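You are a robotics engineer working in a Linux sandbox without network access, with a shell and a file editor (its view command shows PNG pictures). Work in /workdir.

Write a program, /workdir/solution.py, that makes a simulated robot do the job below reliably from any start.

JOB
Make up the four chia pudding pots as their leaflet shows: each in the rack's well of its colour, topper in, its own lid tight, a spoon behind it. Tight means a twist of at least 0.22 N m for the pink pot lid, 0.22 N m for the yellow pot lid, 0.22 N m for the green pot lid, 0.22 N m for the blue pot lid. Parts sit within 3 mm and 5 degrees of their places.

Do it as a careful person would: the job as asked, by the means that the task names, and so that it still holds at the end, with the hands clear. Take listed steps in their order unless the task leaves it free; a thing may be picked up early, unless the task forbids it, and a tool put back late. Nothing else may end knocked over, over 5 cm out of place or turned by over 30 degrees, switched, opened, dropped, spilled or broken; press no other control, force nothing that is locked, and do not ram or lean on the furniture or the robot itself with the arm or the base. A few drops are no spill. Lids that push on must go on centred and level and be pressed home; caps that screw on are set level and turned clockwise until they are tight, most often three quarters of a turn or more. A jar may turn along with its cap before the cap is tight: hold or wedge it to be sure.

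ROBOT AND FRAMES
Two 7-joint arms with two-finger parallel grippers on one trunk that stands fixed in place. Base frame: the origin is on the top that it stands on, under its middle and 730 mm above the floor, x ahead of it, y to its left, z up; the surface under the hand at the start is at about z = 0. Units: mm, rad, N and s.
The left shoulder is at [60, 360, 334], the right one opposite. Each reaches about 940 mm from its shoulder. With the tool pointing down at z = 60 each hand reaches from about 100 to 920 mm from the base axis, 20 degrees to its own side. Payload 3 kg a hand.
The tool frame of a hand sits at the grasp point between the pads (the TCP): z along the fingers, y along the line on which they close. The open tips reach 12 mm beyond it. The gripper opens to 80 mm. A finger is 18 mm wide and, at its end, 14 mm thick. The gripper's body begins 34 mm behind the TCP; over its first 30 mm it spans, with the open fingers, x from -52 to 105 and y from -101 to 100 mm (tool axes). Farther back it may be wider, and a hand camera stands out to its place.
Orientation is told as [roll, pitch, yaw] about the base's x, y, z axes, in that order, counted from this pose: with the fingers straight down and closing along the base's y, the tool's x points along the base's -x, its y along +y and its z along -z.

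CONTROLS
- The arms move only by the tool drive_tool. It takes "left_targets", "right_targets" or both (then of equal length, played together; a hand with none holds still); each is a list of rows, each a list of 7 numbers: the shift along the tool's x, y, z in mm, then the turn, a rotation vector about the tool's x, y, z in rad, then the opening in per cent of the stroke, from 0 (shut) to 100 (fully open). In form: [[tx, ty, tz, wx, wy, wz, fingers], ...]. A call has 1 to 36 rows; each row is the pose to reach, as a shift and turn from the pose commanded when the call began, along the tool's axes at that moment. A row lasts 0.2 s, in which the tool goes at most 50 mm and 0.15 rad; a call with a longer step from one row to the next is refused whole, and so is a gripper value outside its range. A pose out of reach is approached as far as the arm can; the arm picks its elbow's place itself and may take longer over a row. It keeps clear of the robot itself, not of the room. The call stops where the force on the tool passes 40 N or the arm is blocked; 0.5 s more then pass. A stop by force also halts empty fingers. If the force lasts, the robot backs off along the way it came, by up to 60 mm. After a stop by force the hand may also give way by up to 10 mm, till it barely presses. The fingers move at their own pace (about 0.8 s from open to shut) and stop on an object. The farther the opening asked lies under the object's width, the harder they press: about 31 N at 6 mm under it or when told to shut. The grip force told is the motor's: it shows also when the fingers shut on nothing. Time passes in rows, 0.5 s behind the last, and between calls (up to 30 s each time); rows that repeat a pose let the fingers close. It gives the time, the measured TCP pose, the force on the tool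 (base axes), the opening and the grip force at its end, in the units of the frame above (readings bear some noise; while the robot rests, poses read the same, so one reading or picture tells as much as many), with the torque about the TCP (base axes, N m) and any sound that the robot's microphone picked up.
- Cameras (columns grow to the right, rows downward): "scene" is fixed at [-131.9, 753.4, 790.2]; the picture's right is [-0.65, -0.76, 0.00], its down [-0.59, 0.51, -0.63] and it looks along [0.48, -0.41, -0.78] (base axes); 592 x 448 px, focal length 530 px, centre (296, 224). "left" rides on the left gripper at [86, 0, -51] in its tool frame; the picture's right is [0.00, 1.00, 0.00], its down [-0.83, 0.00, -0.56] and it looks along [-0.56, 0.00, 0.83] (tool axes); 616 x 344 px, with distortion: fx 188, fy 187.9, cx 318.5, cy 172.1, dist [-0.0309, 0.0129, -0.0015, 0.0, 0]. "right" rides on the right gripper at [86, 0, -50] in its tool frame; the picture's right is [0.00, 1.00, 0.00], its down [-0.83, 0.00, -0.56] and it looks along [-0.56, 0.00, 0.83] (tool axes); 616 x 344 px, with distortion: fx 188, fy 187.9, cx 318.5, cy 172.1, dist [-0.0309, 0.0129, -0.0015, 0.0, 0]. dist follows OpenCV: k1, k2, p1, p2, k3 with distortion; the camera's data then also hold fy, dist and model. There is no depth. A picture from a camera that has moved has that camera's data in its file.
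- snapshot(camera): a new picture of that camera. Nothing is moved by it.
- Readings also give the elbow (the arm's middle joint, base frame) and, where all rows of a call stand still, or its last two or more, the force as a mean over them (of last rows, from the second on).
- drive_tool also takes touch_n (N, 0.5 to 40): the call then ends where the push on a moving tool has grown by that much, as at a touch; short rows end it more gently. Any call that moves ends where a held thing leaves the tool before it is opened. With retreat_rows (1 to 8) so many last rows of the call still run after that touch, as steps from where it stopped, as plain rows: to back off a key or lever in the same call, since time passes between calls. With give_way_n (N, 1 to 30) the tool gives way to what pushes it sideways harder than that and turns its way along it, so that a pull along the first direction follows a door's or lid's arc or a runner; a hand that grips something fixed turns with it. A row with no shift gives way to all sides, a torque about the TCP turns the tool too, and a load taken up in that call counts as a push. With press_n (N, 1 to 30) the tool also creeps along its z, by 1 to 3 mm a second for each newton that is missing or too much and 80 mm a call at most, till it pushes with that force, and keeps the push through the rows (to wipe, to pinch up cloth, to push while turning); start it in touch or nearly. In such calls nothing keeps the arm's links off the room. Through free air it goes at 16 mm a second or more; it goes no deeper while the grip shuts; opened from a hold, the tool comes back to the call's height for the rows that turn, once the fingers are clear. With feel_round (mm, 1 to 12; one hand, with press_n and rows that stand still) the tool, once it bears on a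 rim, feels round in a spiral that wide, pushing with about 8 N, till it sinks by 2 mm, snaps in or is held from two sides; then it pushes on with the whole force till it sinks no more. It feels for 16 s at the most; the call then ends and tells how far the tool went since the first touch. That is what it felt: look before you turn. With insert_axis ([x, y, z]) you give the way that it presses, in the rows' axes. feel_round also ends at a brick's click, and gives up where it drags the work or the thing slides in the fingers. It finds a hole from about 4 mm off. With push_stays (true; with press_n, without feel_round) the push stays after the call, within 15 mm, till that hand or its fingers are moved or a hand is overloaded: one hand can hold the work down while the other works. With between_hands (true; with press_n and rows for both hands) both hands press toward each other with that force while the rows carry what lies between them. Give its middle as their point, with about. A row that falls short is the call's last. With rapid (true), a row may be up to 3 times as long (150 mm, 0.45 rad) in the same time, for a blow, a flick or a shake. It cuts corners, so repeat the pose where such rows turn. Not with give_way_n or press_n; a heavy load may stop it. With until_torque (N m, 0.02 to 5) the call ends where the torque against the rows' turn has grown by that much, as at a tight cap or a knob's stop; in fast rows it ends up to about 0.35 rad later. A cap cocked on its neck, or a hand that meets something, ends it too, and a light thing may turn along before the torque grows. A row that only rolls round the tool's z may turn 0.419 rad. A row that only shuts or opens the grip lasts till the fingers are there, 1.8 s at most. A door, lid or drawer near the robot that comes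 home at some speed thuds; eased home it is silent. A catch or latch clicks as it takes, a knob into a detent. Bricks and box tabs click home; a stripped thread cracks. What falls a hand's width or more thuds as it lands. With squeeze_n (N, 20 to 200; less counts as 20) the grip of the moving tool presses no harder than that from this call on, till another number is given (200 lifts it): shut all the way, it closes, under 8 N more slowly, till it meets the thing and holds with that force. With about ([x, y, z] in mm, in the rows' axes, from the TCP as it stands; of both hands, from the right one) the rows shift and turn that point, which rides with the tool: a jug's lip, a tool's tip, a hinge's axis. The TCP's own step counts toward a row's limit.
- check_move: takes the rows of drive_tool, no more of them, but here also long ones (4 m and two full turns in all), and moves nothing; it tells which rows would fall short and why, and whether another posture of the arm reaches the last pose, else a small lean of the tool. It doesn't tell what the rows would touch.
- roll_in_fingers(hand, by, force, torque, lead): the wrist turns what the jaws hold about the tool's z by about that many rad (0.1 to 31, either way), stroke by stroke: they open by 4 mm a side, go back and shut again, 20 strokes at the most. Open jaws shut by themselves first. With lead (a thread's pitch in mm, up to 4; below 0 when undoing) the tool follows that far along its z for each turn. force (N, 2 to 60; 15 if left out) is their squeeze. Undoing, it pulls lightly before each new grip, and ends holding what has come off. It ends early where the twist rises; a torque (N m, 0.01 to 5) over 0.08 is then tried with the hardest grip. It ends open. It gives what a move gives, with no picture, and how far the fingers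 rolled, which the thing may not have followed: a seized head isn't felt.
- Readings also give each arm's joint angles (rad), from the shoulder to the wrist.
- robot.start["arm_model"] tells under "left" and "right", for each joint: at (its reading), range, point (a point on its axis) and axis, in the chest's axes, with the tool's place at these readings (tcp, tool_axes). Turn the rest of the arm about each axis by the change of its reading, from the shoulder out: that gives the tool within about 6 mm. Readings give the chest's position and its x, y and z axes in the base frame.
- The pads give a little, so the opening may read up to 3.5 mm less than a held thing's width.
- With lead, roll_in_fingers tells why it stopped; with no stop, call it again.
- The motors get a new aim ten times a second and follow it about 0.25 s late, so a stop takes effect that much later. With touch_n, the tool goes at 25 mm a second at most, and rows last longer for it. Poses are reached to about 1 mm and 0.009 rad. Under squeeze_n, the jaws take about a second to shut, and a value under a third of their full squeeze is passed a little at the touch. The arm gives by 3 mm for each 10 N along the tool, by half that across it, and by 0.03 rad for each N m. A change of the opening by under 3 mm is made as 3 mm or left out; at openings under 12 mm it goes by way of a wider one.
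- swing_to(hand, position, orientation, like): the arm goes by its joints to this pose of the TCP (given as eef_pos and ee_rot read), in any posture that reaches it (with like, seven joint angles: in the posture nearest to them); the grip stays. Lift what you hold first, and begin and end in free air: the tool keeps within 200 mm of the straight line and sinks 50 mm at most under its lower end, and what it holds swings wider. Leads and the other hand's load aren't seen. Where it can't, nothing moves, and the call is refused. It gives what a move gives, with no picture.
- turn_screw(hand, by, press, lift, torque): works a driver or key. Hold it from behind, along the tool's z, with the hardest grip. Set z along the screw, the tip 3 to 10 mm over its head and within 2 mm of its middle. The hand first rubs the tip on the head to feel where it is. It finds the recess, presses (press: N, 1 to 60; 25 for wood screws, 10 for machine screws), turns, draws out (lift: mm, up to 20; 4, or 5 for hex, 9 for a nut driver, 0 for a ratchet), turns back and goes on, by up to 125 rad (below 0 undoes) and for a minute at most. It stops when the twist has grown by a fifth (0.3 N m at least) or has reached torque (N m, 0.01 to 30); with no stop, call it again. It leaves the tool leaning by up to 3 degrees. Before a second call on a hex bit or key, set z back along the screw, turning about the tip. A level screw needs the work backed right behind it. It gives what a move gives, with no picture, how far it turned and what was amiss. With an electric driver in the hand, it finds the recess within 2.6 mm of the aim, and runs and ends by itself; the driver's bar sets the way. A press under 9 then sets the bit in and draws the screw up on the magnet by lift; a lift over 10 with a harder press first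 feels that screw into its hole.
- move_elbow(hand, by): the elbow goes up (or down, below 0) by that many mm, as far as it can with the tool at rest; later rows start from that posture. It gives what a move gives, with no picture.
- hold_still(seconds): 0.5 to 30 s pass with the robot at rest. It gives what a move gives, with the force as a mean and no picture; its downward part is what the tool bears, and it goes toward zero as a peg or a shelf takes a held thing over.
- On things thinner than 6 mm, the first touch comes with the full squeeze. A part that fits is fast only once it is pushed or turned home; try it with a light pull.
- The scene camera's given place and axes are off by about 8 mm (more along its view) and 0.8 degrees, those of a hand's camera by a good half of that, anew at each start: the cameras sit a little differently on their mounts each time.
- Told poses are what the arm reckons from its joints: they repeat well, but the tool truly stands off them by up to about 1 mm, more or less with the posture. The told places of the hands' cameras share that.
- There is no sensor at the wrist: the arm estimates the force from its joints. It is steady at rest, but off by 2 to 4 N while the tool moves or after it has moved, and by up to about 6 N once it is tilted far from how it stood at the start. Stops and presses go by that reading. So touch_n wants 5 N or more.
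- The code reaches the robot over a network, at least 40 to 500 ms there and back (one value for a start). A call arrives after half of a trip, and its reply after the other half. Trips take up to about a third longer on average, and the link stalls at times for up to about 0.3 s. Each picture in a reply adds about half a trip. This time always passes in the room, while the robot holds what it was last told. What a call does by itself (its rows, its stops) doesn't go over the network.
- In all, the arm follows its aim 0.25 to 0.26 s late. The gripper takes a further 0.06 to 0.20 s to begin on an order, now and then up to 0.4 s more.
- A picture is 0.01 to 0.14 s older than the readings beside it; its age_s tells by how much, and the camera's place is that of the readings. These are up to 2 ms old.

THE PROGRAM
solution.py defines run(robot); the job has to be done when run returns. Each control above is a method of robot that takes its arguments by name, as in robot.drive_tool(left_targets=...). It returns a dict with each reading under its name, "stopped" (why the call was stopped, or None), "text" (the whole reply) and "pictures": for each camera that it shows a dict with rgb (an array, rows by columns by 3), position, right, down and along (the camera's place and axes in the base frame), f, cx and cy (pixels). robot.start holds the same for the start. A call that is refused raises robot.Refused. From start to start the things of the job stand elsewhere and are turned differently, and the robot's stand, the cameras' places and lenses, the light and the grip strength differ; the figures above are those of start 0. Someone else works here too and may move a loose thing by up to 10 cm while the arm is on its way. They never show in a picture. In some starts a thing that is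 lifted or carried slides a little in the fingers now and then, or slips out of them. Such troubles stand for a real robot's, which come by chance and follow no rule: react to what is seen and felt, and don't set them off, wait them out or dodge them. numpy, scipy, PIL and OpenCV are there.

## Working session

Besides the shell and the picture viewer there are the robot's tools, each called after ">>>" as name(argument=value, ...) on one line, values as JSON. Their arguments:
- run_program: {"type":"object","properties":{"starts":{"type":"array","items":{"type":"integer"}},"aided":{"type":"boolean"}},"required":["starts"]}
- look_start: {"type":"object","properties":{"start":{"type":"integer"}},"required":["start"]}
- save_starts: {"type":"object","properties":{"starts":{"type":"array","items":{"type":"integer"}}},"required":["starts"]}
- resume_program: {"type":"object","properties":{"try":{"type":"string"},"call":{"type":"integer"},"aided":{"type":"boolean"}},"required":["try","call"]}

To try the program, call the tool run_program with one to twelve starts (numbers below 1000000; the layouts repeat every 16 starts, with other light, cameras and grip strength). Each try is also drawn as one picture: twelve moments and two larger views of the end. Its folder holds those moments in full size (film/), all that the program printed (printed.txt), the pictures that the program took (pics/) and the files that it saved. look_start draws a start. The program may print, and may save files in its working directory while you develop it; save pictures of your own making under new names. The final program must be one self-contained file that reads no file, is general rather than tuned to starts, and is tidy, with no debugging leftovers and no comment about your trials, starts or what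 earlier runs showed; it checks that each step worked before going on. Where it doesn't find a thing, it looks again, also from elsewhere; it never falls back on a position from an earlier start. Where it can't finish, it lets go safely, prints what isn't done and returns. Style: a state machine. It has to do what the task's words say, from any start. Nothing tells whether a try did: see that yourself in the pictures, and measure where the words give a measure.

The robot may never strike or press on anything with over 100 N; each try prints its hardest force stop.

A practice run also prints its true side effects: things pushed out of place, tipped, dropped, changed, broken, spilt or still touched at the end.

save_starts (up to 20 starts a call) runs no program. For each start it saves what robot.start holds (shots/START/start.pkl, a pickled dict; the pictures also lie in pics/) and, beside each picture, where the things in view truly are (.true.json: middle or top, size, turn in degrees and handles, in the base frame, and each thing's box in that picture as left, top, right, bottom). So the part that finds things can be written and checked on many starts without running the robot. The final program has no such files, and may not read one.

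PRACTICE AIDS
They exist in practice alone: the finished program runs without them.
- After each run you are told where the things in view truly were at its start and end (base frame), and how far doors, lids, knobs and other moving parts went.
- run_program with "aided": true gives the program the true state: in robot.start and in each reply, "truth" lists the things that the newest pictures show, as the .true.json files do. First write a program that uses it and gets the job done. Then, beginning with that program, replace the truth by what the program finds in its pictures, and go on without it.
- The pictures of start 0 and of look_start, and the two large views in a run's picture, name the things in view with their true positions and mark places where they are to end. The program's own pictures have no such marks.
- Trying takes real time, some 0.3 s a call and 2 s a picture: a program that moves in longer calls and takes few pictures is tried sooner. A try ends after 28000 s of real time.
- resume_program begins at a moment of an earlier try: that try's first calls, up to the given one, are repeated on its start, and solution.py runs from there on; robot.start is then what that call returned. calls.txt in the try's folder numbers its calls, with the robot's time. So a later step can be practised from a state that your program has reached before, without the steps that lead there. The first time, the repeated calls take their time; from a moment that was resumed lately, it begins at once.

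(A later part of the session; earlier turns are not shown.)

```bash
cd /workdir && cat src/f_job.py
```

```text
# ---------------------------------------------------------------------------------------------
# Looking about
# ---------------------------------------------------------------------------------------------

LOOKING_DOWN = rad(34)
SURVEY_VIEWS = (("right", 390, -130), ("right", 390, 130), ("left", 390, 520), ("left", 390, 260))
SPARE_VIEWS = (("left", 450, 390), ("left", 330, 680), ("right", 450, 0), ("right", 420, -330))
SURVEY_SHIFTS = (0, 60, -60)
VIEW_YAWS, VIEW_LEANS = np.radians([-140, -40, 0, 40, 140, 180]), np.radians([-32, -16, 0, 16, 32])
TABLE_MIDDLE, TABLE_HALF = vec(330, 170), vec(320, 620)
ANY_WAY_UP = [rot_z(rad(yaw)) @ rot_y(rad(tilt)) for tilt in range(0, 181, 45) for yaw in range(0, 360, 45)
              if tilt % 180 or not yaw]
ASTRAY_SPREAD = vec(15, 15, 15, 0.5, 0.5, 0.5)


class Crew:
    """The two arms in the room: one works while the other is parked, and both look for things."""

    def __init__(self, robot):
        self.arms = {side: Arm(robot, side) for side in ("right", "left")}
        self.room = Room(self.arms.values())
        self.parked = set()
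        self.worker = self.load = None
        self.mishap = None  # where the hand was when something last went wrong
        self.misread = None  # where a close look has not borne out the last survey

    def travel(self, arm, point, yaw, lean):
        load = self.load if arm is self.worker else None
        way = self.room.way_to(arm, point, yaw, lean, load)
        if way is None and load is None:
            arm.swing_home()
            way = self.room.way_to(arm, point, yaw, lean)
        if way is None:
            raise Trouble(f"the {arm.side} arm finds no way")
        arm.travel(way)

    def park(self, arm):
        if arm not in self.parked:
            self.travel(arm, arm.home, arm.bearing(arm.home), 0)
            self.parked.add(arm)

    def make_way_for(self, arm):
        for other in self.arms.values():
            if other is not arm:
                self.park(other)
        self.parked.discard(arm)
        self.worker = arm

    def go(self, arm, point, yaw, lean):
        self.make_way_for(arm)
        self.travel(arm, point, yaw, lean)

    def view_from(self, side, x, y):
        arm = self.arms[side]
        self.go(arm, vec(x, y, 340), 0, LOOKING_DOWN)
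        return arm.camera.snap()

    def views_of(self, place, sides):
        """Two pictures of a place from different ones of some (yaw, distance) sides, the nearer the better."""
        options, yaws, pictures = [], [], []
        for arm, (yaw, away), lean in product(self.arms.values(), sides, VIEW_LEANS):
            axes = attitude(yaw, lean)
            point = at_height(place - away * heading(yaw), 260) - axes @ arm.camera.seat[0]
            cost = self.room.cost(arm, [point], axes, FULL_OPENING, least_margin=8)
            aside = abs(math.atan2(away, 260 - place[2]) + lean - LOOKING_DOWN)
            options.append((cost + 10 * aside + 0.1 * away + 20 * (arm in self.parked), arm, point, yaw, lean))
        for cost, arm, point, yaw, lean in sorted(options, key=lambda option: option[0]):
            if len(pictures) < 2 and cost < math.inf and all(abs(wrap(yaw - taken)) > 1 for taken in yaws):
                self.make_way_for(arm)
                arm.opening = FULL_OPENING
                if arm.arrives(self.room.way_to(arm, point, yaw, lean)):
                    yaws.append(yaw)
                    pictures.append(arm.camera.snap())
        if not pictures:
            raise Trouble("no hand can go to look")
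        return pictures

    def calibrate(self, arm, pictures):
        """Learn a camera's error and colour cast from the rack, seen from three sides."""
        rack, camera = self.room.rack, arm.camera
        for swivel in np.radians([-90, 0, 90]) - arm.outward * rad(25):
            options = []
            for along, lean in ((along, rad(lean)) for along in range(-130, 131, 20) for lean in (10, 20, 30)):
                point = rack.point(vec(20, along, 180))
                yaw = arm.bearing(point) + swivel
                axes = attitude(yaw, lean)
                cost = 0.1 * abs(along) + 6 * lean + 0.2 * arm.intrusion(point, axes)
                options.append((min(arm.margin(point, axes), 25) - cost, tuple(point), yaw, lean))
            _, point, yaw, lean = max(options)
            self.go(arm, vec(*point), yaw, lean)
            pictures.append(camera.snap())
        own = [picture for picture in pictures if picture.camera is camera]
        fit = fit_shape(rack.outline, own, rack.place, rack.axes, rack.spread, (10, 8, 6, 4, 3, 2, 2), calibrate=True)
        if not fit.holds(0.5):
            raise Trouble(f"the {arm.side} camera does not show the rack where it was found")
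        rack.take(fit)
        camera.error = fit.camera_error
        rings = {colour: rack.point(rack.well(colour) + 8 * spokes(24)) for colour in COLOURS}
        floors = [np.vstack([picture.sample(picture.chroma(), rings[colour]) for picture in own]) - chroma
                  for colour, chroma in WELL_CHROMA.items()]
        camera.cast += np.mean([np.median(floor, 0) for floor in floors if len(floor)], 0)
        for picture in own:
            picture.renew()

    def find(self, shape, pictures, centre=TABLE_MIDDLE, half_size=TABLE_HALF):
        """Look for a thing that stands on the table, and take its pose. Tells whether it was found."""
        others = self.room.blocks([shape]) if isinstance(shape, Part) else []
        fits = []
        guesses = search(shape, pictures, centre, half_size, count=14 if others else 2)
        for place, axes in guesses + [(at_height(shape.place, 0), rot_z(shape.yaw))]:
            if all(block.distance(place + UP) > shape.radius - 8 for block in others if block.top > 1):
                fits += [fit_shape(shape.outline, pictures, place, rot_z(turn) @ axes, shape.spread)
                         for turn in shape.twins]
        fits = [fit for fit in fits if fit.holds(shape.least_support, 40) and shape.matches(pictures, fit)]
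        if fits:
            shape.take(max(fits, key=lambda fit: fit.merit))
        return bool(fits)

    def find_astray(self, part, pictures, centre, half_size, heights):
        """Look for a part that lies any way up, perhaps on other things. Tells whether it was found."""
        part.astray = True
        middles = [middle for cue, z in product(part.patches, heights)
                   for middle, _ in search(Patch(cue), pictures, centre, vec(half_size, half_size), z, count=3)]
        fits = []
        for middle, axes in product(middles + [part.middle], ANY_WAY_UP):
            near = sorted(pictures, key=lambda picture: norm(picture.eye - middle))[:2]
            guess = middle - part.height / 2 * axes[:, 2]
            fit = fit_shape(part.outline, near, guess, axes, ASTRAY_SPREAD, (12, 8, 5, 3, 2))
            if fit.tilt > rad(165) and fit.place[2] < part.height + 8:
                fit = fit_shape(part.outline, near, at_height(fit.place, part.height), rot_y(math.pi), part.spread)
            lies = self.room.bears(fit.place + part.body() @ fit.axes.T, part)
            if lies and fit.holds(part.least_support, 40) and part.matches(near, fit):
                fits.append(fit)
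        if fits:
            part.take(max(fits, key=lambda fit: fit.merit))
        return bool(fits)

    def confirm(self, shape, pictures):
        """Refine a thing's pose. Tells whether it still is about where it was."""
        fit = fit_shape(shape.outline, pictures, shape.place, shape.axes, shape.spread, (8, 5, 3, 2))
        there = fit.holds(shape.least_support) and shape.matches(pictures, fit)
        if there:
            shape.take(fit)
        return there

    def locate_rack(self, pictures):
        if not self.find(self.room.rack, pictures, self.room.rack.place, vec(130, 130)):
            raise Trouble("the rack is not where it was")

    def find_rack(self, pictures, spare):
        rack = self.room.rack
        while not any(self.find(rack, [picture]) for picture in pictures[::-1]):
            if not spare:
                raise Trouble("the rack is nowhere to be seen")
            pictures.append(self.view_from(*spare.pop(0)))
        for side in ("left", "right"):
            if not self.arms[side].camera.error.any():
                self.calibrate(self.arms[side], pictures)
        self.confirm(rack, pictures)

    def was_misread(self, part):
        """Whether a part seems to stand where it has just been missed: it may lie there another way up."""
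        return self.misread is not None and norm((part.place - self.misread)[:2]) < 12

    def survey(self, shift):
        """Find the rack and all that is not in it yet, from further places if need be."""
        room = self.room
        first, spare = ([(side, x, y + shift) for side, x, y in views] for views in (SURVEY_VIEWS, SPARE_VIEWS))
        pictures = [self.view_from(*view) for view in first]
        room.parts = room.rack.inside()
        room.carve(pictures)
        self.find_rack(pictures, spare)
        wanted = [room.comb] + sorted((part for part in room.kit if part not in room.parts), key=lambda p: p.astray)
        for part in room.kit:
            part.astray = False
        while True:
            for shape in list(wanted):
                if self.find(shape, pictures) and not (shape in room.kit and self.was_misread(shape)):
                    wanted.remove(shape)
                    room.parts += [shape] if isinstance(shape, Part) else shape.spoons
            if not wanted or not spare:
                break
            room.carve(pictures)
            pictures += [self.view_from(*spare.pop(0)) for _ in spare[:2]]
            room.carve(pictures)
        for part in (part for part in wanted if part in room.kit and self.mishap is not None):
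            room.parts += [part] if self.find_astray(part, pictures, self.mishap, 350, (25, 60, 95)) else []
        room.carve(pictures)
        self.misread = None


# ---------------------------------------------------------------------------------------------
# The job
# ---------------------------------------------------------------------------------------------

class State(Enum):
    SURVEY = auto()
    STAND_UP = auto()
    HAND_OVER = auto()
    MAKE_ROOM = auto()
    CHOOSE = auto()
    FETCH = auto()
    LAY_DOWN = auto()
    INSERT = auto()
    TIGHTEN = auto()
    TURN = auto()
    CHECK = auto()
    RELEASE = auto()
    SET_DOWN = auto()
    INSPECT = auto()
    FINISH = auto()
    END = auto()


@dataclass
class Step:
    """One thing to do for the pot of one colour. Stages are taken in the leaflet's order."""
    stage: int
    state: State
    shape: type
    colour: str
    text: str
    done: bool = False
    tries: int = 0

    def takes(self, part):
        return isinstance(part, self.shape) and part.kind in (self.colour, TOPPING[self.colour], "spoon")


RECIPE = ((0, State.FETCH, Pot, "{} pot in its well"), (1, State.FETCH, Topper, "topper in the {} pot"),
          (2, State.FETCH, Lid, "{} lid on"), (2, State.TIGHTEN, Lid, "{} lid tight"),
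          (3, State.FETCH, Spoon, "spoon behind the {} pot"), (3, State.TURN, Spoon, "spoon facing the {} pot"))
AFTER_TROUBLE = {State.SURVEY: State.SURVEY, State.CHECK: State.SURVEY, State.RELEASE: State.SET_DOWN,
                 State.SET_DOWN: State.FINISH, State.INSPECT: State.CHOOSE, State.FINISH: State.END}
MOST_TRIES, MOST_SURVEYS, MOST_INSPECTIONS, MOST_MOVES, MOST_REMEDIES = 5, 15, 4, 2, 8
LIGHT_PUSH, MEDIUM_PUSH, _, FIRM_PUSH = PUSH_STEPS = (10.0, 18.0, 24.0, 29.0)
TIGHT_TWIST = 0.26
RUN_DOWN, LONGEST_STROKE, FIRM_STROKE = rad(470), rad(240), rad(45)
LID_OPENING, BOWL_OPENING, BOWL_TIPS, BOWL_THICKNESS = 70.0, 22.0, 95.5, 5.0
MOST_PECKS, PECK_AREA = 30, 1.3
MEETING, MEETING_LEAN, MEETING_ROLL = vec(460, 0, 320), rad(-50), rad(83)
ASIDE = np.radians([0, 45, -45, 90, -90])


class Job(Crew):
    def __init__(self, robot):
        super().__init__(robot)
        self.refused = robot.Refused
        self.steps = [Step(stage, state, shape, colour, text.format(colour))
                      for colour in COLOURS for stage, state, shape, text in RECIPE]
        self.step = self.grip = self.spot = None
        self.suspect = None  # a part that, if it is lost, may be in the step's place
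        self.surveys = self.inspections = 0

    def run(self):
        states = {State.SURVEY: self.look_round, State.STAND_UP: self.stand_up, State.HAND_OVER: self.hand_over,
                  State.MAKE_ROOM: self.make_room, State.CHOOSE: self.choose,
                  State.FETCH: self.fetch, State.LAY_DOWN: self.lay_down, State.INSERT: self.insert,
                  State.TIGHTEN: self.tighten, State.TURN: self.turn, State.CHECK: self.check,
                  State.RELEASE: self.release, State.SET_DOWN: self.set_down, State.INSPECT: self.inspect,
                  State.FINISH: self.finish}
        state = State.SURVEY
        while state is not State.END:
            try:
                state = states[state]()
            except (Trouble, self.refused) as trouble:
                print(f"{self.step.text if self.step else 'Looking round'}: {trouble}")
                state = AFTER_TROUBLE.get(state, State.RELEASE)

    def look_round(self):
        self.surveys += 1
        if self.surveys > MOST_SURVEYS:
            return State.FINISH
        self.survey(SURVEY_SHIFTS[(self.surveys - 1) % len(SURVEY_SHIFTS)])
        return State.STAND_UP

    def upcoming(self):
        """The next open step of each pot; a pot whose step has been given up is left as it is."""
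        steps = [next((s for s in self.steps if s.colour == colour and not s.done), None) for colour in COLOURS]
        return [step for step in steps if step and step.tries < MOST_TRIES]

    def choose(self):
        if not self.upcoming():
            return State.INSPECT if self.inspections < MOST_INSPECTIONS else State.FINISH
        self.step = min(self.upcoming(), key=lambda step: (step.stage, step.tries, step.state is State.FETCH))
        self.step.tries += 1
        self.grip = self.suspect = None
        return self.step.state

    # -- Taking a part ------------------------------------------------------------------------

    def loose_parts(self):
        return [part for part in self.room.parts if not part.astray and part not in self.room.rack.inside()]

    def way_to_seat(self, arm, load, seat, before=()):
        """The yaw at which a hand can lower a load to a seat and the route there, or None."""
        for _, yaw in seat_yaws(self.room, arm, load, seat)[:12:2]:
            over, _ = load.tool_pose(seat.place + seat.rise * UP, yaw)
            down_and_up = [load.tool_pose(seat.place + up * UP, yaw) for up in (-4, ABOVE, 2 * ABOVE)]
            way = self.room.way_to(arm, over, yaw, load.lean, load, before, down_and_up)
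            if way:
                return yaw, way
        return None

    def carry_to(self, seat):
        """Bring the load over a seat. Gives the hand's yaw there."""
< truncated lines 307-510 >
...ring the load over its seat and look. Gives the seat's place and the hand's yaw."""
        arm, load, colour = self.grip.arm, self.load, self.step.colour
        if doubt:
            self.look_past_load()
        for _ in range(4):
            yaw, lean = self.carry_to(self.room.seat_for(load.part, colour)), load.lean
            picture = arm.camera.snap()
            self.measure_load(picture)
            if not doubt and not self.shows_rack(picture):
                return self.aim(doubt=True)
            foot = self.measure_seat(picture, self.room.rack.seat(load.part, colour))
            if norm((load.tool_pose(foot, yaw)[0] - arm.place)[:2]) < 8 and abs(load.lean - lean) < rad(4):
                return foot, yaw
        raise Trouble(f"the {load.part.name} does not keep still in the fingers")

    def short_of(self, foot):
        arm = self.grip.arm
        return (arm.place + arm.axes @ self.load.place - foot)[2]

    def lower_round_part(self, foot, yaw):
        arm, part = self.grip.arm, self.load.part
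        point, axes = self.load.tool_pose(foot, yaw)
        arm.settle_at(point + (part.entry - part.seat + 6) * UP, axes)
        if not arm.feel_to(point - 4 * UP, axes):
            arm.feel_to(point - 12 * UP, axes)
        for _ in range(2):
            self.check_load()
            if self.short_of(foot) < part.tolerance:
                return True
            arm.stay(2, feel_round=3, **arm.pressing(LIGHT_PUSH))
            arm.ease_off()
        return self.short_of(foot) < part.tolerance

    def lower_spoon(self, foot, yaw):
        """Peck for the hole, each time where it most likely is after the misses so far."""
        arm, load, depth = self.grip.arm, self.load, Spoon.entry - Spoon.seat
        offsets = np.array(list(product(np.arange(-6, 6.1, 0.3), np.arange(-4.5, 4.6, 0.3), [0])))
        places, chance = foot + offsets @ rot_z(yaw).T, np.exp(-0.5 * (offsets ** 2) @ vec(0.25, 0.45, 0))
        for _ in range(MOST_PECKS):
            point, axes = load.tool_pose(places[chance.argmax()], yaw)
            arm.settle_at(point + (depth + 4) * UP, axes)
            for push in (5, 10):
                if self.short_of(foot) > 1:
                    arm.feel_to(point, axes, push)
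            self.check_load()
            if self.short_of(foot) < Spoon.tolerance:
                return True
            missed = arm.place + arm.axes @ load.place
            chance *= 1 - 0.8 * np.exp(-((places - missed)[:, :2] ** 2).sum(1) / PECK_AREA)
            arm.move_to(arm.place + 4 * UP)
        return False

    def insert(self):
        arm, part = self.grip.arm, self.load.part
        lower = self.lower_spoon if isinstance(part, Spoon) else self.lower_round_part
        for doubt in (False, True, True):
            if lower(*self.aim(doubt)):
                break
            arm.move_to(arm.place + ABOVE * UP)
        else:
            raise Trouble(f"the {part.name} does not go in")
        self.put_in_rack(part, arm.axes @ self.load.axes)
        self.let_go()
        if not part.is_at(self.look_at([arm.camera.snap()], part)):
            return State.CHECK
        self.step.done = True
        return State.CHOOSE

    def put_in_rack(self, part, axes):
        rack = self.room.rack
        part.rest_on(Seat(rack.point(rack.seat(part, self.step.colour))))
        if isinstance(part, Spoon):
            part.stand(at_height(part.place, Pot.seat), axes)
            if part in self.room.comb.spoons:
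                self.room.comb.spoons.remove(part)
        rack.filling(type(part), self.step.colour).append(part)
        if part not in self.room.parts:
            self.room.parts.append(part)

    def let_go(self):
        arm, part = self.grip.arm, self.load.part
        self.load = None
        arm.set_opening(part.width + (27 if isinstance(part, Spoon) else 12))
        if isinstance(part, Lid):
            arm.strip_off()
        away = arm.place - 45 * arm.axes[:, 2] if isinstance(part, Spoon) else arm.place + 20 * UP
        arm.move([(away, arm.axes), (away + 35 * UP, arm.axes)])

    def look_at(self, pictures, part):
        """How a part in the rack sits, or None if it is not there."""
        fits = [fit_shape(part.outline, pictures, part.place + up * UP, part.axes, part.leeway, (8, 5, 3, 2))
                for up in part.rests]
        fit = max(fits, key=lambda f: f.support - 0.005 * norm(f.place - part.place))
        return fit if fit.holds(0.75 * part.least_support) and part.matches(pictures, fit) else None

    # -- Turning a part in its place ------------------------------------------------------------

    def hover_for(self, sweeps, tips, opening):
        """Bring a hand over some fingertips' place, for the first of some sweeps that it can make."""
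        for sweep in sweeps[:20]:
            arm, turning = sweep.arm, sweep.poses(tips)
            self.make_way_for(arm)
            arm.opening = opening
            way = self.room.way_to(arm, sweep.point(tips) + ABOVE * UP, sweep.first, sweep.lean,
                                   after=turning + sweep.poses(tips + 2 * ABOVE * UP)[-1:])
            if arm.arrives(way):
                return sweep
        raise Trouble("no hand can turn it")

    def come_down(self, sweep, tips, part):
        arm, (point, axes) = sweep.arm, sweep.poses(tips)[0]
        arm.settle_at(point + 28 * UP, axes)
        if arm.is_barred(point, axes):
            raise Trouble(f"the fingers met something beside the {part.name}")

    def screw(self, sweep, lid, angle, push, **options):
        """One stroke: grip a lid, push on it, turn it and let go. Gives the reason of an early stop."""
        arm = sweep.arm
        behind = (sweep.first - yaw_and_lean(arm.axes)[0] + 0.2) % math.tau - 0.2
        if behind > 0.05:
            back = replace(sweep, first=sweep.first - behind, last=sweep.first).poses(lid.place + Lid.tips * UP)
            arm.move(back)
            arm.settle_at(*back[-1], shift=1.5)
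        arm.close_on(Lid.width, lid.name)
        for part_push in (value for value in PUSH_STEPS if value <= push):
            arm.stay(3, **arm.pressing(part_push))
        stopped = arm.spin(-angle, **arm.pressing(push), **options)
        lid.place[2] = max(lid.place[2] - THREAD_DEPTH * angle / THREAD_TURN, Lid.seat - THREAD_DEPTH)
        arm.ease_off()
        arm.set_opening(LID_OPENING)
        return stopped

    def tighten(self):
        """Run a lid down its thread, then twist it under a firm push, which keeps the pot from turning along."""
        arms, stack = self.arms.values(), self.room.rack.stacks[self.step.colour]
        lid = stack[-1]
        sweeps = sweeps_for(self.room, arms, lid.place + (Lid.tips - 2) * UP, LID_OPENING, stack, TURNING_LEANS)
        sweeps.sort(key=lambda s: 0.1 * s.cost + 4 * s.lean + 0.5 * (s.arm in self.parked) - min(s.span, math.pi))
        sweep = self.hover_for(sweeps, lid.place + Lid.tips * UP, LID_OPENING)
        arm = sweep.arm
        fit = self.look_at([arm.camera.snap()], lid)
        if fit is None:
            raise Trouble(f"the {lid.name} is not on its pot")
        lid.place = at_height(fit.place, lid.place[2])
        self.come_down(sweep, lid.place + Lid.tips * UP, lid)
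        strokes = math.ceil(RUN_DOWN / min(sweep.span, LONGEST_STROKE))
        for _ in range(strokes):
            self.screw(sweep, lid, RUN_DOWN / strokes, LIGHT_PUSH if self.step.tries == 1 else MEDIUM_PUSH)
        short = min(sweep.span, FIRM_STROKE)
        snug = not all([self.screw(sweep, lid, short, FIRM_PUSH) for _ in range(2)])
        stops = (self.screw(sweep, lid, short, FIRM_PUSH, until_torque=TIGHT_TWIST) for _ in range(4))
        tight = snug and any("the torque" in str(stop) for stop in stops)
        arm.strip_off()
        arm.move_to(arm.place + ABOVE * UP)
        fit = self.look_at([arm.camera.snap()], lid)
        if not tight or fit is None or fit.place[2] > Lid.seat - THREAD_DEPTH / 2:
            raise Trouble(f"the {lid.name} has not come down tight")
        self.step.done = True
        return State.CHOOSE

    def turns_for(self, spoon):
        """The sweeps, best first, that begin with the pads on a bowl's faces and turn it toward its pot."""
        rack, turns = self.room.rack, []
        firsts = spoon.yaw + math.pi * (np.arange(-4, 4) + 0.5)
        angles = (rack.yaw - spoon.yaw) % math.tau - vec(0, math.tau)
        for free in sweeps_for(self.room, self.arms.values(), spoon.point(BOWL_TIPS * UP), BOWL_OPENING,
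                               rack.inside([self.step.colour]), TURNING_LEANS[:3]):
            for first, angle in product(firsts[(firsts <= free.first) & (firsts >= free.last)], angles):
                last = np.clip(first + angle, free.last, free.first)
                cost = 0.1 * free.cost + 10 * abs(first + angle - last) + abs(angle) + 25 * free.lean
                turns.append(replace(free, cost=cost + (free.arm in self.parked), first=first, last=last))
        return sorted(turns, key=lambda sweep: sweep.cost)

    def turn(self):
        """Take a standing spoon by the faces of its bowl, push it home and turn its hollow toward the pot."""
        rack, colour = self.room.rack, self.step.colour
        spoon = rack.spoons[colour][0]
        for _ in range(3):
            tips = spoon.point(BOWL_TIPS * UP)
            sweep = self.hover_for(self.turns_for(spoon), tips, BOWL_OPENING)
            arm = sweep.arm
            picture = arm.camera.snap()
            if not self.shows_rack(picture):
                self.locate_rack([picture])
                if norm(spoon.point(BOWL_TIPS * UP) - tips) > 5:
                    continue
            hole = self.measure_seat(picture, rack.hole(colour))
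            self.come_down(sweep, spoon.point(BOWL_TIPS * UP), spoon)
            arm.close_on(BOWL_THICKNESS, spoon.name)
            turning = sweep.poses(at_height(hole, Pot.seat + BOWL_TIPS))
            if arm.place[2] > turning[0][0][2] + 3:
                arm.move_to(at_height(hole, arm.place[2]))
                arm.feel_to(*turning[0])
            arm.move([(at_height(point, arm.place[2]), axes) for point, axes in turning])
            turned = rot_z(sweep.last - sweep.first) @ spoon.axes
            spoon.stand(rack.point(at_height(rack.hole(colour), Pot.seat)), turned)
            arm.set_opening(BOWL_OPENING)
            arm.move_to(arm.place + ABOVE * UP)
            if abs(wrap(rack.yaw - spoon.yaw)) < rad(2):
                self.step.done = True
                return State.CHOOSE
        raise Trouble("the spoon could not be turned far enough")

    # -- Checking, making good, and the end -----------------------------------------------------

    def audit(self, colour):
        """Look at the uppermost part in a well and at its spoon, and open the steps that do not hold.

        A part that sits askew is loose again where it is. Tells whether none has been lost.
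        """
        rack, count = self.room.rack, len(self.room.parts)
        sides = [(rack.yaw + yaw, 180) for yaw in VIEW_YAWS]
        pictures = self.views_of(rack.point((rack.well(colour) + rack.hole(colour)) / 2), sides)
        self.locate_rack(pictures)
        for part in rack.stacks[colour][-1:] + rack.spoons[colour]:
            fit, steps = self.look_at(pictures, part), [s for s in self.steps if s.colour == colour and s.takes(part)]
            if fit and isinstance(part, Lid):
                part.place[2] = np.clip(fit.place[2], Lid.seat - THREAD_DEPTH, Lid.seat)
                steps[1].done &= fit.place[2] < Lid.seat - THREAD_DEPTH / 2
            if fit and isinstance(part, Spoon) and not rack.holds_upright(fit, colour):
                part.take(fit)
                steps[1].done = False
            if part.is_at(fit) or (fit and isinstance(part, Spoon)):
                steps[0].done = True
                continue
            rack.filling(type(part), colour).remove(part)
            for step in steps:
                step.done = False
            if fit and fit.place[2] > part.seat + 1.5:
                part.place = fit.place
            else:
                self.room.parts.remove(part)
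        return len(self.room.parts) == count

    def check(self):
        """See whether the step's part is in its place after all, or no longer is."""
        step, rack = self.step, self.room.rack
        if step is None:
            return State.SURVEY
        if self.suspect is not None and self.suspect not in rack.inside():
            self.put_in_rack(self.suspect, self.worker.axes)
        if any(step.takes(part) for part in rack.inside([step.colour])) and self.audit(step.colour):
            return State.CHOOSE
        return State.SURVEY

    def inspect(self):
        """Look at all four pots once more."""
        rack = self.room.rack
        self.inspections += 1
        colours = sorted(COLOURS, key=lambda colour: norm(rack.point(rack.well(colour)) - self.worker.place))
        none_lost = all([self.audit(colour) for colour in colours if rack.inside([colour])])
        if not self.upcoming():
            return State.FINISH
        return State.CHOOSE if none_lost else State.SURVEY

    def put_back(self):
        """Take the load back to where it came from."""
        grip, load = self.grip, self.load
        hover, over, around = grip.places()
        lean = grip.lean if grip.hold else load.lean
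        self.travel(grip.arm, hover, grip.yaw, lean)
        grip.arm.move_to(over)
        grip.arm.feel_to(around - 5 * UP, attitude(grip.yaw, lean))
        self.let_go()
        self.suspect = None

    def release(self):
        """Get the working hand empty and clear."""
        arm = self.worker
        self.mishap = arm.place
        arm.ease_off()
        if self.grip and (self.holding() or not self.suspect):
            self.room.barred.append((self.grip.places()[-1], self.grip.axes))
        if self.holding():
            self.put_back()
        else:
            self.load = None
            arm.set_opening(min(arm.width + 12, FULL_OPENING) if arm.opening == 0 else arm.opening)
            arm.move_to(arm.within_reach(arm.place + ABOVE * UP, arm.axes))
        return State.CHECK

    def set_down(self):
        """Lower a load that cannot be taken back onto what is under it."""
        if self.holding():
            self.worker.feel_to(at_height(self.worker.place, 0), self.worker.axes)
            self.let_go()
        self.load = None
        return State.SURVEY

    def finish(self):
        left = [step.text for step in self.steps if not step.done]
        print("Not done: " + "; ".join(left) if left else "All four pots are made up.")
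        side = self.worker.side if self.worker else "left"
        self.view_from(*min((view for view in SURVEY_VIEWS if view[0] == side),
                            key=lambda view: abs(view[2] - self.room.rack.place[1])))
        return State.END


def run(robot):
    Job(robot).run()
```

```bash
cd /workdir && sed -n 305,512p src/f_job.py
```

```text
    def carry_to(self, seat):
        """Bring the load over a seat. Gives the hand's yaw there."""
        found = self.way_to_seat(self.grip.arm, self.load, seat)
        if not found:
            raise Trouble(f"the hand cannot bring the {self.load.part.name} to its place")
        self.grip.arm.travel(found[1])
        self.check_load()
        return found[0]

    def spot_for_load(self):
        spots = spots_for(self.room, self.arms.values(), self.load.part)
        return next((spot for spot in spots if self.way_to_seat(self.grip.arm, self.load, spot)), None)

    def approach(self, parts, seat):
        """Bring a hand to where it can take one of some parts and carry it to a seat. Tells whether one can."""
        grips = [grip for part in parts for grip in grips_for(self.room, self.arms.values(), part, seat)]
        for grip in sorted(grips, key=lambda g: g.cost + 2 * (g.arm in self.parked))[:16]:
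            arm, poses = grip.arm, [(place, grip.axes) for place in grip.places()]
            self.make_way_for(arm)
            arm.opening = FULL_OPENING
            way = self.room.way_to(arm, grip.lookout(), grip.yaw, grip.lean, after=poses)
            if way:
                self.grip = grip
                arm.travel(way)
                if seat is None or self.way_to_seat(arm, grip.load(), seat, poses + poses[::-1]):
                    return True
        return False

    def pick_up(self):
        grip = self.grip
        arm, part = grip.arm, grip.part
        picture = arm.camera.snap()
        if not self.confirm(self.room.comb if isinstance(part, Spoon) else part, [picture]):
            self.misread = None if part.astray else part.place
            raise Trouble(f"the {part.name} is not where it was")
        if isinstance(part, Spoon):
            if not self.confirm(part, [picture]):
                self.room.comb.spoons.remove(part)
                raise Trouble("the spoon is not in its slot")
            grip.yaw = yaw_of(part.axes, 2)
        hover, over, around = grip.places()
        arm.opening = grip.opening
        arm.move_to(hover, grip.axes)
        if arm.is_barred(over, grip.axes, 9) or arm.is_barred(around, grip.axes):
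            raise Trouble(f"the fingers met something beside the {part.name}")
        arm.close_on(part.width, part.name)
        self.load, self.suspect = grip.load(arm.pose), part
        arm.move([(over, grip.axes), (hover, grip.axes)])
        self.check_load()

    def fetch(self):
        step, room = self.step, self.room
        parts = [part for part in self.loose_parts() if step.takes(part)]
        if not parts:
            self.suspect = next((part for part in room.kit if step.takes(part) and part not in room.parts), None)
            raise Trouble("the part has not been found")
        if not self.approach(parts, room.seat_for(parts[0], step.colour)):
            raise Trouble(f"no hand can take the {parts[0].name}")
        self.pick_up()
        if self.grip.lean > STEADY_LEAN:
            self.spot = self.spot_for_load()
            if self.spot:
                return State.LAY_DOWN
        return State.INSERT

    def stand_up(self):
        """Look closely at a part that lies astray, and take up what has to be moved so that it stands again."""
        room, arms = self.room, self.arms.values()
        self.step = self.grip = self.suspect = None
        for stray in (part for part in room.parts if part.astray and part.moves < MOST_REMEDIES):
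            stray.moves += 1
            pictures = self.views_of(stray.middle, list(product(YAWS[::3], (80, 180, 260))))
            if not self.find_astray(stray, pictures, stray.middle, 60, stray.middle[2:]):
                raise Trouble(f"the {stray.name} is not where it was")
            for _, part, self.spot in remedies(room, arms, stray)[:8]:
                if self.approach([part], self.spot):
                    self.pick_up()
                    return State.LAY_DOWN if self.spot else State.HAND_OVER
        return State.MAKE_ROOM

    def hand_over(self):
        """Hold out a part that is upside down, and let the other hand take it by its other end."""
        giver, part = self.grip.arm, self.load.part
        taker = next(arm for arm in self.arms.values() if arm is not giver)
        yaw, self.load.tilt = taker.outward * math.pi / 2, math.pi / 2
        away = 110 * heading(yaw)
        self.travel(giver, MEETING - away, yaw, MEETING_LEAN)
        self.measure_load(giver.camera.snap())
        giver.settle_at(*self.load.tool_pose(MEETING, yaw))
        self.check_load()
        point = giver.place + giver.axes @ (self.load.place + (part.tips + tip_drop(0)) * self.load.axes[:, 2])
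        level = attitude(-yaw, -math.pi / 2)
        across = level @ rot_z(-taker.outward * MEETING_ROLL)
        self.parked.discard(taker)
        taker.opening = FULL_OPENING
        self.travel(taker, point + away, -yaw, MEETING_LEAN)
        taker.move([(point + away, level), (point + away, across), (point + 0.4 * away, across)])
        if taker.is_barred(point, across):
            raise Trouble(f"the fingers met something beside the {part.name}")
        taker.close_on(part.width, part.name)
        giver.set_opening(FULL_OPENING)
        part.rest_on(Seat(part.middle - part.extent(tilt_of(part.axes)) * UP))
        self.worker, self.grip = taker, Grip(0, taker, part, taker.bearing(part.place), 0.0)
        self.load = self.grip.load()
        giver.move([(MEETING - away, giver.axes), (MEETING - away, attitude(yaw, MEETING_LEAN))])
        self.park(giver)
        taker.move([(point, level), (point, attitude(-yaw, MEETING_LEAN))])
        self.check_load()
        self.spot = self.spot_for_load()
        if not self.spot:
            raise Trouble(f"there is no room for the {part.name}")
        return State.LAY_DOWN

    def make_room(self):
        """Take up a part if the pots in the rack would be in the way of the hand that is to fetch it."""
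        room, arms = self.room, self.arms.values()
        self.step = self.grip = self.suspect = None
        parts = [part for part in self.loose_parts() if isinstance(part, (Topper, Lid)) and part.moves < MOST_MOVES]
        for part in sorted(parts, key=lambda p: p.moves):
            spots = spots_for(room, arms, part) if hemmed_in(room, arms, part) else ()
            self.spot = next((spot for spot in spots if grips_for(room, arms, part, spot)), None)
            if self.spot and self.approach([part], self.spot):
                part.moves += 1
                self.pick_up()
                return State.LAY_DOWN
        return State.CHOOSE

    def lay_down(self):
        """Put the load on a bare spot of the table, from which it is taken anew."""
        arm, part, yaw = self.grip.arm, self.load.part, self.carry_to(self.spot)
        righted = part.astray and self.spot.yaw is None
        if righted:
            self.measure_load(arm.camera.snap())
            yaw = self.carry_to(self.spot)
        arm.is_barred(*self.load.tool_pose(self.spot.place - UP, yaw))
        down, axes = arm.pose
        self.let_go()
        self.suspect = None
        part.rest_on(self.spot)
        if not part.astray and not self.sees_standing(part) and not isinstance(part, Pot):
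            self.wipe_off(down, axes)
            if not self.sees_standing(part) and righted:
                raise Trouble(f"the {part.name} does not stand")
        return State.CHOOSE if self.step else State.STAND_UP

    def sees_standing(self, part):
        return self.find(part, [self.worker.camera.snap()], part.place, vec(40, 40))

    def wipe_off(self, down, axes):
        """Dip the open hand to the table, in case the part that it has let go there clings to a finger."""
        up = self.worker.place
        self.worker.feel_to(down - 4 * UP, axes, 12)
        self.worker.move_to(up)

    def holding(self):
        return self.load is not None and abs(self.grip.arm.width - self.load.part.width) < 4

    def check_load(self):
        if not self.holding():
            raise Trouble(f"the {self.load.part.name} has left the fingers")

    # -- Putting it in place ------------------------------------------------------------------

    def measure_load(self, picture):
        """See how the part lies in the fingers by now."""
        load = self.load
        place, axes = picture.tool_place + picture.tool_axes @ load.place, picture.tool_axes @ load.axes
        frame = picture.tool_axes @ attitude(0, load.lean).T
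        fits = [fit_shape(load.part.outline, [picture], start, axes, load.part.play, (8, 5, 3, 2), frame)
                for start in place - np.outer((0, 5, 10, 15), frame[:, 2])]
        fit = max(fits, key=lambda f: f.support - 0.02 * norm(f.place - place))
        if fit.holds(0.3):
            load.place = picture.tool_axes.T @ (fit.place - picture.tool_place)
            load.axes = picture.tool_axes.T @ fit.axes
        picture.hide(picture.tool_place + load.points() @ picture.tool_axes.T)

    def shows_rack(self, picture):
        """Whether a picture bears out the rack's pose. The more edges it shows, the more it may correct it."""
        rack = self.room.rack
        fit = fit_shape(rack.outline, [picture], rack.place, rack.axes, vec(4, 4, 1, 0, 0, 0.01), (8, 5, 3, 2))
        shown = fit.holds(0.52) and norm(fit.place - rack.place) < fit.count / 25
        if shown:
            rack.take(fit)
        return shown

    def measure_seat(self, picture, seat):
        """Where a point of the rack is, by the edges round it."""
        rack = self.room.rack
        fit = fit_shape(rack.outline_round(seat, 100), [picture], rack.place, rack.axes, vec(1, 1, 1, 0, 0, 0), (2, 2))
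        return fit.place + fit.axes @ seat if fit.holds(0.5, 40) else rack.point(seat)

    def look_past_load(self):
        """Find the rack anew from higher up and aside, where the load hides less of it."""
        arm = self.grip.arm
        yaw, _ = yaw_and_lean(arm.axes)
        lean = max(self.load.lean, 0)
        axes = attitude(yaw, lean)
        points = [at_height(arm.place + 80 * heading(yaw + turn), 170 + norm(self.load.place)) for turn in ASIDE]
        point = min(points, key=lambda p: max(EASY, self.room.cost(arm, [p], axes, arm.width)))
        self.travel(arm, arm.within_reach(point, axes), yaw, lean)
        picture = arm.camera.snap()
        self.measure_load(picture)
        self.locate_rack([picture])

    def aim(self, doubt):
        """Bring the load over its seat and look. Gives the seat's place and the hand's yaw."""
        arm, load, colour = self.grip.arm, self.load, self.step.colour
        if doubt:
```

```bash
cd /workdir && cat lg.sh; ./lg.sh runs/087_start1138 "^STATE 3[0-9][0-9]" | head -60; ls runs/087_start1138 runs/087_start1138/film
```

```text
#!/bin/bash
# lg.sh rundir [from-pattern]
d=${1:-$(ls -d /workdir/runs/* | tail -1)}
sed -n "/${2:-^STATE}/,\$p" $d/log.txt | grep -v "check\|fit near\| pic \|move_elbow" | awk '/^#/ && !/touch|press|STOP|SOUND/ {next} {print}' | sed 's/STOP stopped in row \([0-9]*\) ([a-z]* hand): the \([a-z]*\) .*/STOP \2/' | cut -c1-${W:-140}
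STATE 395
== fetch green lid on
   approach right green lid [120.5 -63.5   0. ] cost 5 yaw 20 lean 8 hold None+0 tilt 0
   fit green lid [119.8 -64.1   0. ] d [-0.7 -0.6  0. ] tilt 0.0 sup 0.86 n 128
   fit green lid [118.9 -64.5  27.5] d [-0.9 -0.4  0. ] tilt 180.0 sup 0.51 n 51
#406 r16 t960 [120.  -64.7  49. ] [20.   7.8] F [ 0.6 -1.7 -1.6] Mz -0.06 w79.8 touch_n=9
#407 r8 t962 [120.2 -63.8  19. ] [20.1  7.8] F [-0.5 -1.1 -0.2] Mz 0.05 w79.8 touch_n=7.0
== insert green lid on
   fit green lid [258.1   8.2 141.9] d [-0.   0.5 -0.7] tilt 0.0 sup 0.75 n 83
   fit green lid [258.2   8.2 141.9] d [-0.   0.6  4.3] tilt 0.0 sup 0.74 n 82
   fit green lid [258.1   7.8 130.8] d [-0.1  0.2 -1.8] tilt 0.0 sup 0.23 n 29
   fit green lid [258.2   8.  130.5] d [-0.   0.4  2.9] tilt 0.0 sup 0.23 n 30
   measure_load [-2.6  0.2 19.6] lean 8.1
   fit rack [271.9  51.6  -0. ] d [-0.3  0.6 -0. ] tilt 0.0 sup 0.74 n 166
   aim [257.8   8.1  77.5]
#414 r8 t972 [258.3   8.4 115.7] [59.8  8. ] F [-2.2 -2.5 -1.8] Mz -0.05 w58.8 touch_n=7.0 STOP force
   short_of 18.4
#415 r2 t975 [257.7   9.2 102.8] [60.2  6.5] F [-0.6 -0.9 -0.4] Mz -0.16 w58.8 feel_round=3 press_n=10.0 STOP stopped in row 2 (right hand):
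     []
   short_of 5.5
#416 r2 t979 [257.6   9.6  96.6] [60.1  5.3] F [ 0.4 -2.1 -0.2] Mz -0.12 w58.8 feel_round=3 press_n=10.0 STOP stopped in row 2 (right hand):
     []
   short_of -0.6
#418 r2 t982 [258.   10.5  95.8] [60.1  5.2] F [ 0.8 -2.1  0.6] Mz 0.01 w70.5 touch_n=7.0 STOP force
   fit green lid [254.   12.5  77.8] d [-4.   4.2  0.8] tilt 1.1 sup 0.03 n 4
   look_at None
   fit rack [272.6  51.1   0. ] d [-1.3 -0.6  0. ] tilt 0.0 sup 0.72 n 632
   fit rack [340.4  24.2   0. ] d [ 0.5 -1.4  0. ] tilt 0.0 sup 0.11 n 83
   fit rack [272.6  51.1   0. ] d [ 0.7 -0.6  0. ] tilt 0.0 sup 0.72 n 631
   fit green lid [261.6  11.2  75.8] d [ 2.8  3.5 -1.2] tilt 1.9 sup 0.04 n 12
   look_at None
== look_round green lid on
   fit rack [273.1  50.5   0. ] d [-2.9  0.5  0. ] tilt 0.0 sup 0.81 n 183
   fit rack [ 221.8 -222.1    0. ] d [1.8 5.9 0. ] tilt 0.0 sup 0.10 n 25
   fit rack [273.1  50.6   0. ] d [ 0.5 -0.5  0. ] tilt 0.0 sup 0.80 n 181
   fit rack [273.   51.1   0. ] d [-0.1  0.5  0. ] tilt 0.0 sup 0.83 n 811
   fit spoon comb [405.8  53.7   0. ] d [-0.2  3.7  0. ] tilt 0.0 sup 0.82 n 480
   fit spoon comb [405.9  -0.6   0. ] d [-0.1 -4.6  0. ] tilt 0.0 sup 0.62 n 367
   fit spoon comb [405.8  53.8   0. ] d [-0.   3.3  0. ] tilt 0.0 sup 0.82 n 481
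   fit pink lid [161.8 250.4   0. ] d [-0.2  0.4  0. ] tilt 0.0 sup 0.76 n 452
   fit pink lid [161.8 250.5   0. ] d [0.1 0.4 0. ] tilt 0.0 sup 0.77 n 454
   fit pink lid [162.5 250.6  27.5] d [0.7 0.2 0. ] tilt 180.0 sup 0.69 n 340
   fit pink lid [162.5 250.6  27.5] d [0.7 0.2 0. ] tilt 180.0 sup 0.70 n 341
   fit yellow lid [ 200.1 -204.6    0. ] d [ 0.1 -0.6  0. ] tilt 0.0 sup 0.77 n 343
   fit yellow lid [ 200.1 -204.6    0. ] d [0.1 0.3 0. ] tilt 0.0 sup 0.78 n 347
   fit yellow lid [ 200.5 -203.7   27.5] d [0.5 0.9 0. ] tilt 180.0 sup 0.67 n 240
   fit yellow lid [ 200.6 -203.7   27.5] d [0.5 0.9 0. ] tilt 180.0 sup 0.65 n 233
   fit blue lid [431.5 360.4   0. ] d [-0.5  0.4  0. ] tilt 0.0 sup 0.90 n 454
   fit blue lid [431.5 360.4   0. ] d [-0. -0.  0.] tilt 0.0 sup 0.91 n 455
   fit blue lid [431.2 360.4  27.5] d [-0.3 -0.1  0. ] tilt 180.0 sup 0.76 n 333
   fit blue lid [431.2 360.4  27.5] d [-0.3 -0.   0. ] tilt 180.0 sup 0.76 n 333
   fit pink pot [ 300.5 -272.7    0. ] d [-1.5  1.3  0. ] tilt 0.0 sup 0.71 n 163
   fit pink pot [ 300.5 -272.7    0. ] d [-0.1  0.5  0. ] tilt 0.0 sup 0.71 n 164
   fit yellow pot [399.6 184.5   0. ] d [-0.4  0.5  0. ] tilt 0.0 sup 0.63 n 169
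   fit yellow pot [399.6 184.5   0. ] d [ 0.  -0.4  0. ] tilt 0.0 sup 0.63 n 170
   fit blue pot [ 436.8 -143.3    0. ] d [0.8 0.7 0. ] tilt 0.0 sup 0.49 n 107
   fit blue pot [ 436.8 -143.2    0. ] d [-0.1  0.6  0. ] tilt 0.0 sup 0.51 n 111
   fit granola topper [ 50. 155.   0.] d [-0. -1.  0.] tilt 0.0 sup 0.95 n 275
   fit granola topper [ 345.9 -196.2    0. ] d [-0.1 -0.2  0. ] tilt 0.0 sup 0.91 n 196
   fit granola topper [  83.6 -220.1    0. ] d [-0.4 -2.1  0. ] tilt 0.0 sup 0.74 n 159
runs/087_start1138:
calls.txt
film
film.png
fits.pkl
log.txt
pics
printed.txt
saved.pkl
solution.py
states.pkl
world.pkl

runs/087_start1138/film:
00_0s.png
01_59s.png
02_141s.png
03_207s.png
04_345s.png
05_542s.png
06_856s.png
07_1114s.png
08_1372s.png
09_1609s.png
10_1986s.png
11_2419s.png
```

```bash
cd /workdir && cat exp/inj2.py | head -60; grep -n "pic " runs/087_start1138/log.txt | sed -n 1,400p | awk 'NR>0' | tail -n +60 | head -40; grep -n "^STATE\|^==" runs/087_start1138/log.txt | head -70 | paste - - | cut -c1-120
```

```text
KINDS=(Pot,Topper,Lid)
def experiment(job):
    rng=np.random.default_rng(int(abs(job.arms['left'].place[0]*1000+job.arms['right'].robot.start['pictures']['scene']['position'][0]*777)))
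    colour=COLOURS[rng.integers(4)]; log('COLOUR',colour)
    for s in job.steps:
        if s.colour!=colour or s.stage>2 or s.state is State.TIGHTEN: s.tries=MOST_TRIES
    done=set(); aim=Job.aim
    Job.make_room=lambda self: State.CHOOSE
    Job.inspect=lambda self: State.FINISH
    def new(self,doubt):
        part=self.load.part; arm=self.grip.arm
        if type(part) in KINDS and type(part) not in done:
            done.add(type(part))
            way=self.way_to_seat(arm,self.load,self.room.seat_for(part,self.step.colour))[1]
            k=rng.integers(0,3); arm.move(way[:k+1])
            yaw,lean=yaw_and_lean(arm.axes); p=at_height(arm.place,max(arm.place[2],140))
            for d in rng.permutation([-.9,-.7,-.4,.4,.7,.9]):
                a=attitude(yaw,lean+d)
                if self.room.cost(arm,[p],a,80,[part])<30: arm.move_to(p,a); break
            log('DROP',part.name,arm.place,round(math.degrees(d)))
            arm.set_opening(80); arm.stay(5); arm.set_opening(0); arm.move_to(arm.place,attitude(yaw,lean))
            self.check_load()
        return aim(self,doubt)
    Job.aim=new
    job.run()
    log('RESULT',[(s.text,s.done) for s in job.steps if s.colour==colour and s.stage<3 and s.state is State.FETCH])
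592:#372 pic 59
617:#395 pic 60
635:#404 pic 61
645:#412 pic 62
666:#420 pic 63
672:#424 pic 64
676:#429 pic 65
684:#432 pic 66
686:#435 pic 67
691:#442 pic 68
693:#445 pic 69
729:#448 pic 70
732:#452 pic 71
737:#459 pic 72
739:#462 pic 73
744:#466 pic 74
747:#470 pic 75
751:#474 pic 76
773:#493 pic 77
776:#497 pic 78
780:#503 pic 79
782:#506 pic 80
823:#509 pic 81
825:#512 pic 82
829:#518 pic 83
832:#522 pic 84
838:#526 pic 85
841:#530 pic 86
848:#538 pic 87
872:#560 pic 88
875:#564 pic 89
879:#570 pic 90
882:#574 pic 91
918:#577 pic 92
920:#580 pic 93
924:#586 pic 94
927:#590 pic 95
932:#594 pic 96
935:#598 pic 97
940:#603 pic 98
2:== look_round 	76:== stand_up 
77:STATE 48	78:== fetch green pot in its well
91:== insert green pot in its well	100:== release green pot in its well
103:== check green pot in its well	115:== look_round green pot in its well
192:== stand_up green pot in its well	214:== lay_down 
221:== stand_up 	239:== lay_down 
245:== stand_up 	269:== lay_down 
284:== stand_up 	285:STATE 200
286:== fetch green pot in its well	300:== insert green pot in its well
320:STATE 223	321:== fetch topper in the green pot
332:== insert topper in the green pot	341:== release topper in the green pot
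344:== check topper in the green pot	356:== look_round topper in the green pot
418:== stand_up topper in the green pot	419:STATE 270
420:== fetch topper in the green pot	431:== insert topper in the green pot
451:STATE 289	452:== fetch green lid on
465:== insert green lid on	474:== release green lid on
477:== check green lid on	489:== look_round green lid on
566:== stand_up green lid on	589:== hand_over 
610:== lay_down 	626:== stand_up 
627:STATE 395	628:== fetch green lid on
643:== insert green lid on	669:== check green lid on
682:== look_round green lid on	741:== stand_up green lid on
758:== lay_down 	762:== release 
770:== check 	771:== look_round 
835:== stand_up 	855:== lay_down 
858:== release 	865:== check 
866:== look_round 	929:== stand_up 
947:== lay_down 	950:== release 
958:== check 	959:== look_round 
1021:== stand_up 	1041:== lay_down 
1044:== release 	1052:== check 
1053:== look_round 	1115:== stand_up 
1133:== lay_down 	1169:== release 
1172:== check 	1173:== look_round 
1235:== stand_up 	1253:== lay_down 
```

```bash
cd /workdir && cat dev/show.py | head -40; sed -n 420,451p runs/087_start1138/log.txt | cut -c1-150; python3 dev/show.py runs/087_start1138 62:258,8,80,70 63:258,8,80,70 64:258,8,80,90 65:258,8,80,90
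```

```text
# show.py rundir idx[:x,y,z,half] ...   whole pictures, or crops round a point
exec(open('/workdir/dev/data.py').read())
P,W=loadrun(sys.argv[1]); ims=[]
for a in sys.argv[2:]:
    i,_,r=a.partition(':'); p=P[int(i)]
    if r:
        v=list(map(float,r.split(','))); im=crop(p,v[:3],v[3],320)
    else: im=(255*(p.raw[::-1,::-1,::-1]/255.)**.75).astype(np.uint8).copy()
    cv2.putText(im,i,(3,14),0,.5,(0,255,255),1); ims.append(im)
grid(ims,4 if ims[0].shape[1]==320 else 2)
== fetch topper in the green pot
#272 l13 t655 [135.6 105.1 102.5] [-20.4  48.1] F [ 0.6  0.3 -2.3] Mz 0.21 w79.8
#273 move_elbow t656 [0.374, 0.126, 0.611, 2.705, 0.449, 1.089, 0.283] [142.0, 276.8, 638.9] None
   approach left strawberry topper [ 91.1 120.5   0. ] cost 19 yaw 340 lean 48 hold None+0 tilt 0
#275 pic 42
   fit strawberry topper [ 89.2 120.7   0. ] d [-1.9  0.2  0. ] tilt 0.0 sup 1.00 n 72
#276 l2 t658 [134.6 104.8 101.7] [-19.9  48.1] F [-0.2 -0.3 -3.2] Mz 0.06 w69.8
#277 l16 t662 [ 89.6 120.4  58.7] [-19.9  48. ] F [-0.6  1.2 -1.8] Mz 0.03 w69.8 touch_n=9
#278 l8 t665 [ 89.4 120.9  28.9] [-19.9  48. ] F [ 0.7 -0.4 -2.1] Mz 0.10 w69.8 touch_n=7.0
#279 l2 t666 [ 89.5 120.9  29.1] [-19.9  48. ] F [ 0.7 -0.4 -1.7] Mz 0.12 w50.5
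#280 l4 t668 [133.6 104.2 102.1] [-20.3  48.1] F [ 1.2  0.6 -3.3] Mz 0.01 w50.5
== insert topper in the green pot
#282 l9 t671 [259.5   7.3 158.6] [-59.9  48. ] F [-1.1  2.9 -3.4] Mz 0.10 w50.5
#283 move_elbow t672 [0.621, 0.394, 0.452, 2.077, -0.117, 1.55, 0.129] [194.0, 220.0, 596.9] None
#284 pic 43
   fit strawberry topper [259.1   7.9 129.5] d [0.6 0.3 0.3] tilt 0.8 sup 0.71 n 36
   fit strawberry topper [259.2   7.8 129.4] d [0.7 0.2 5.2] tilt 0.8 sup 0.71 n 36
   fit strawberry topper [259.3   7.6 129.2] d [ 0.8  0.  10. ] tilt 1.0 sup 0.71 n 36
   fit strawberry topper [258.2   9.  115.8] d [-0.3  1.3  1.6] tilt 0.8 sup 0.21 n 12
   measure_load [-21.5   0.4  19.3] lean 48.4
   fit rack [271.8  50.3   0.5] d [-0.4 -0.6  0.5] tilt 0.0 sup 0.97 n 222
   fit near [271.7  50.5   0.6] d [-0.   0.2  0.6] tilt 0.0 sup 0.94 n 49
   aim [257.9   7.1  71.9]
#285 l2 t674 [257.3   6.8 119.7] [-60.4  48.2] F [-0.2  0.4 -2.2] Mz 0.02 w50.5
#286 l7 t676 [257.9   6.6 100.2] [-59.9  48.3] F [ 0.1  2.3 -1.9] Mz -0.04 w50.5 touch_n=7.0 STOP stopped in row 7 (left hand): the force on the tool 
   short_of -0.6
#287 l2 t677 [257.9   6.6 100.1] [-59.9  48.3] F [-0.2  2.2 -2.7] Mz -0.04 w62.5
#288 l3 t678 [257.9   6.9 155.4] [-59.8  48.2] F [ 2.   1.7 -2.3] Mz 0.05 w62.5
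#289 pic 44
   fit strawberry topper [258.    7.   71.4] d [0.1 0.1 0.1] tilt 0.0 sup 0.78 n 56
   look_at [258.    7.   71.4] tilt 0.0 sup 0.78
STATE 289
```

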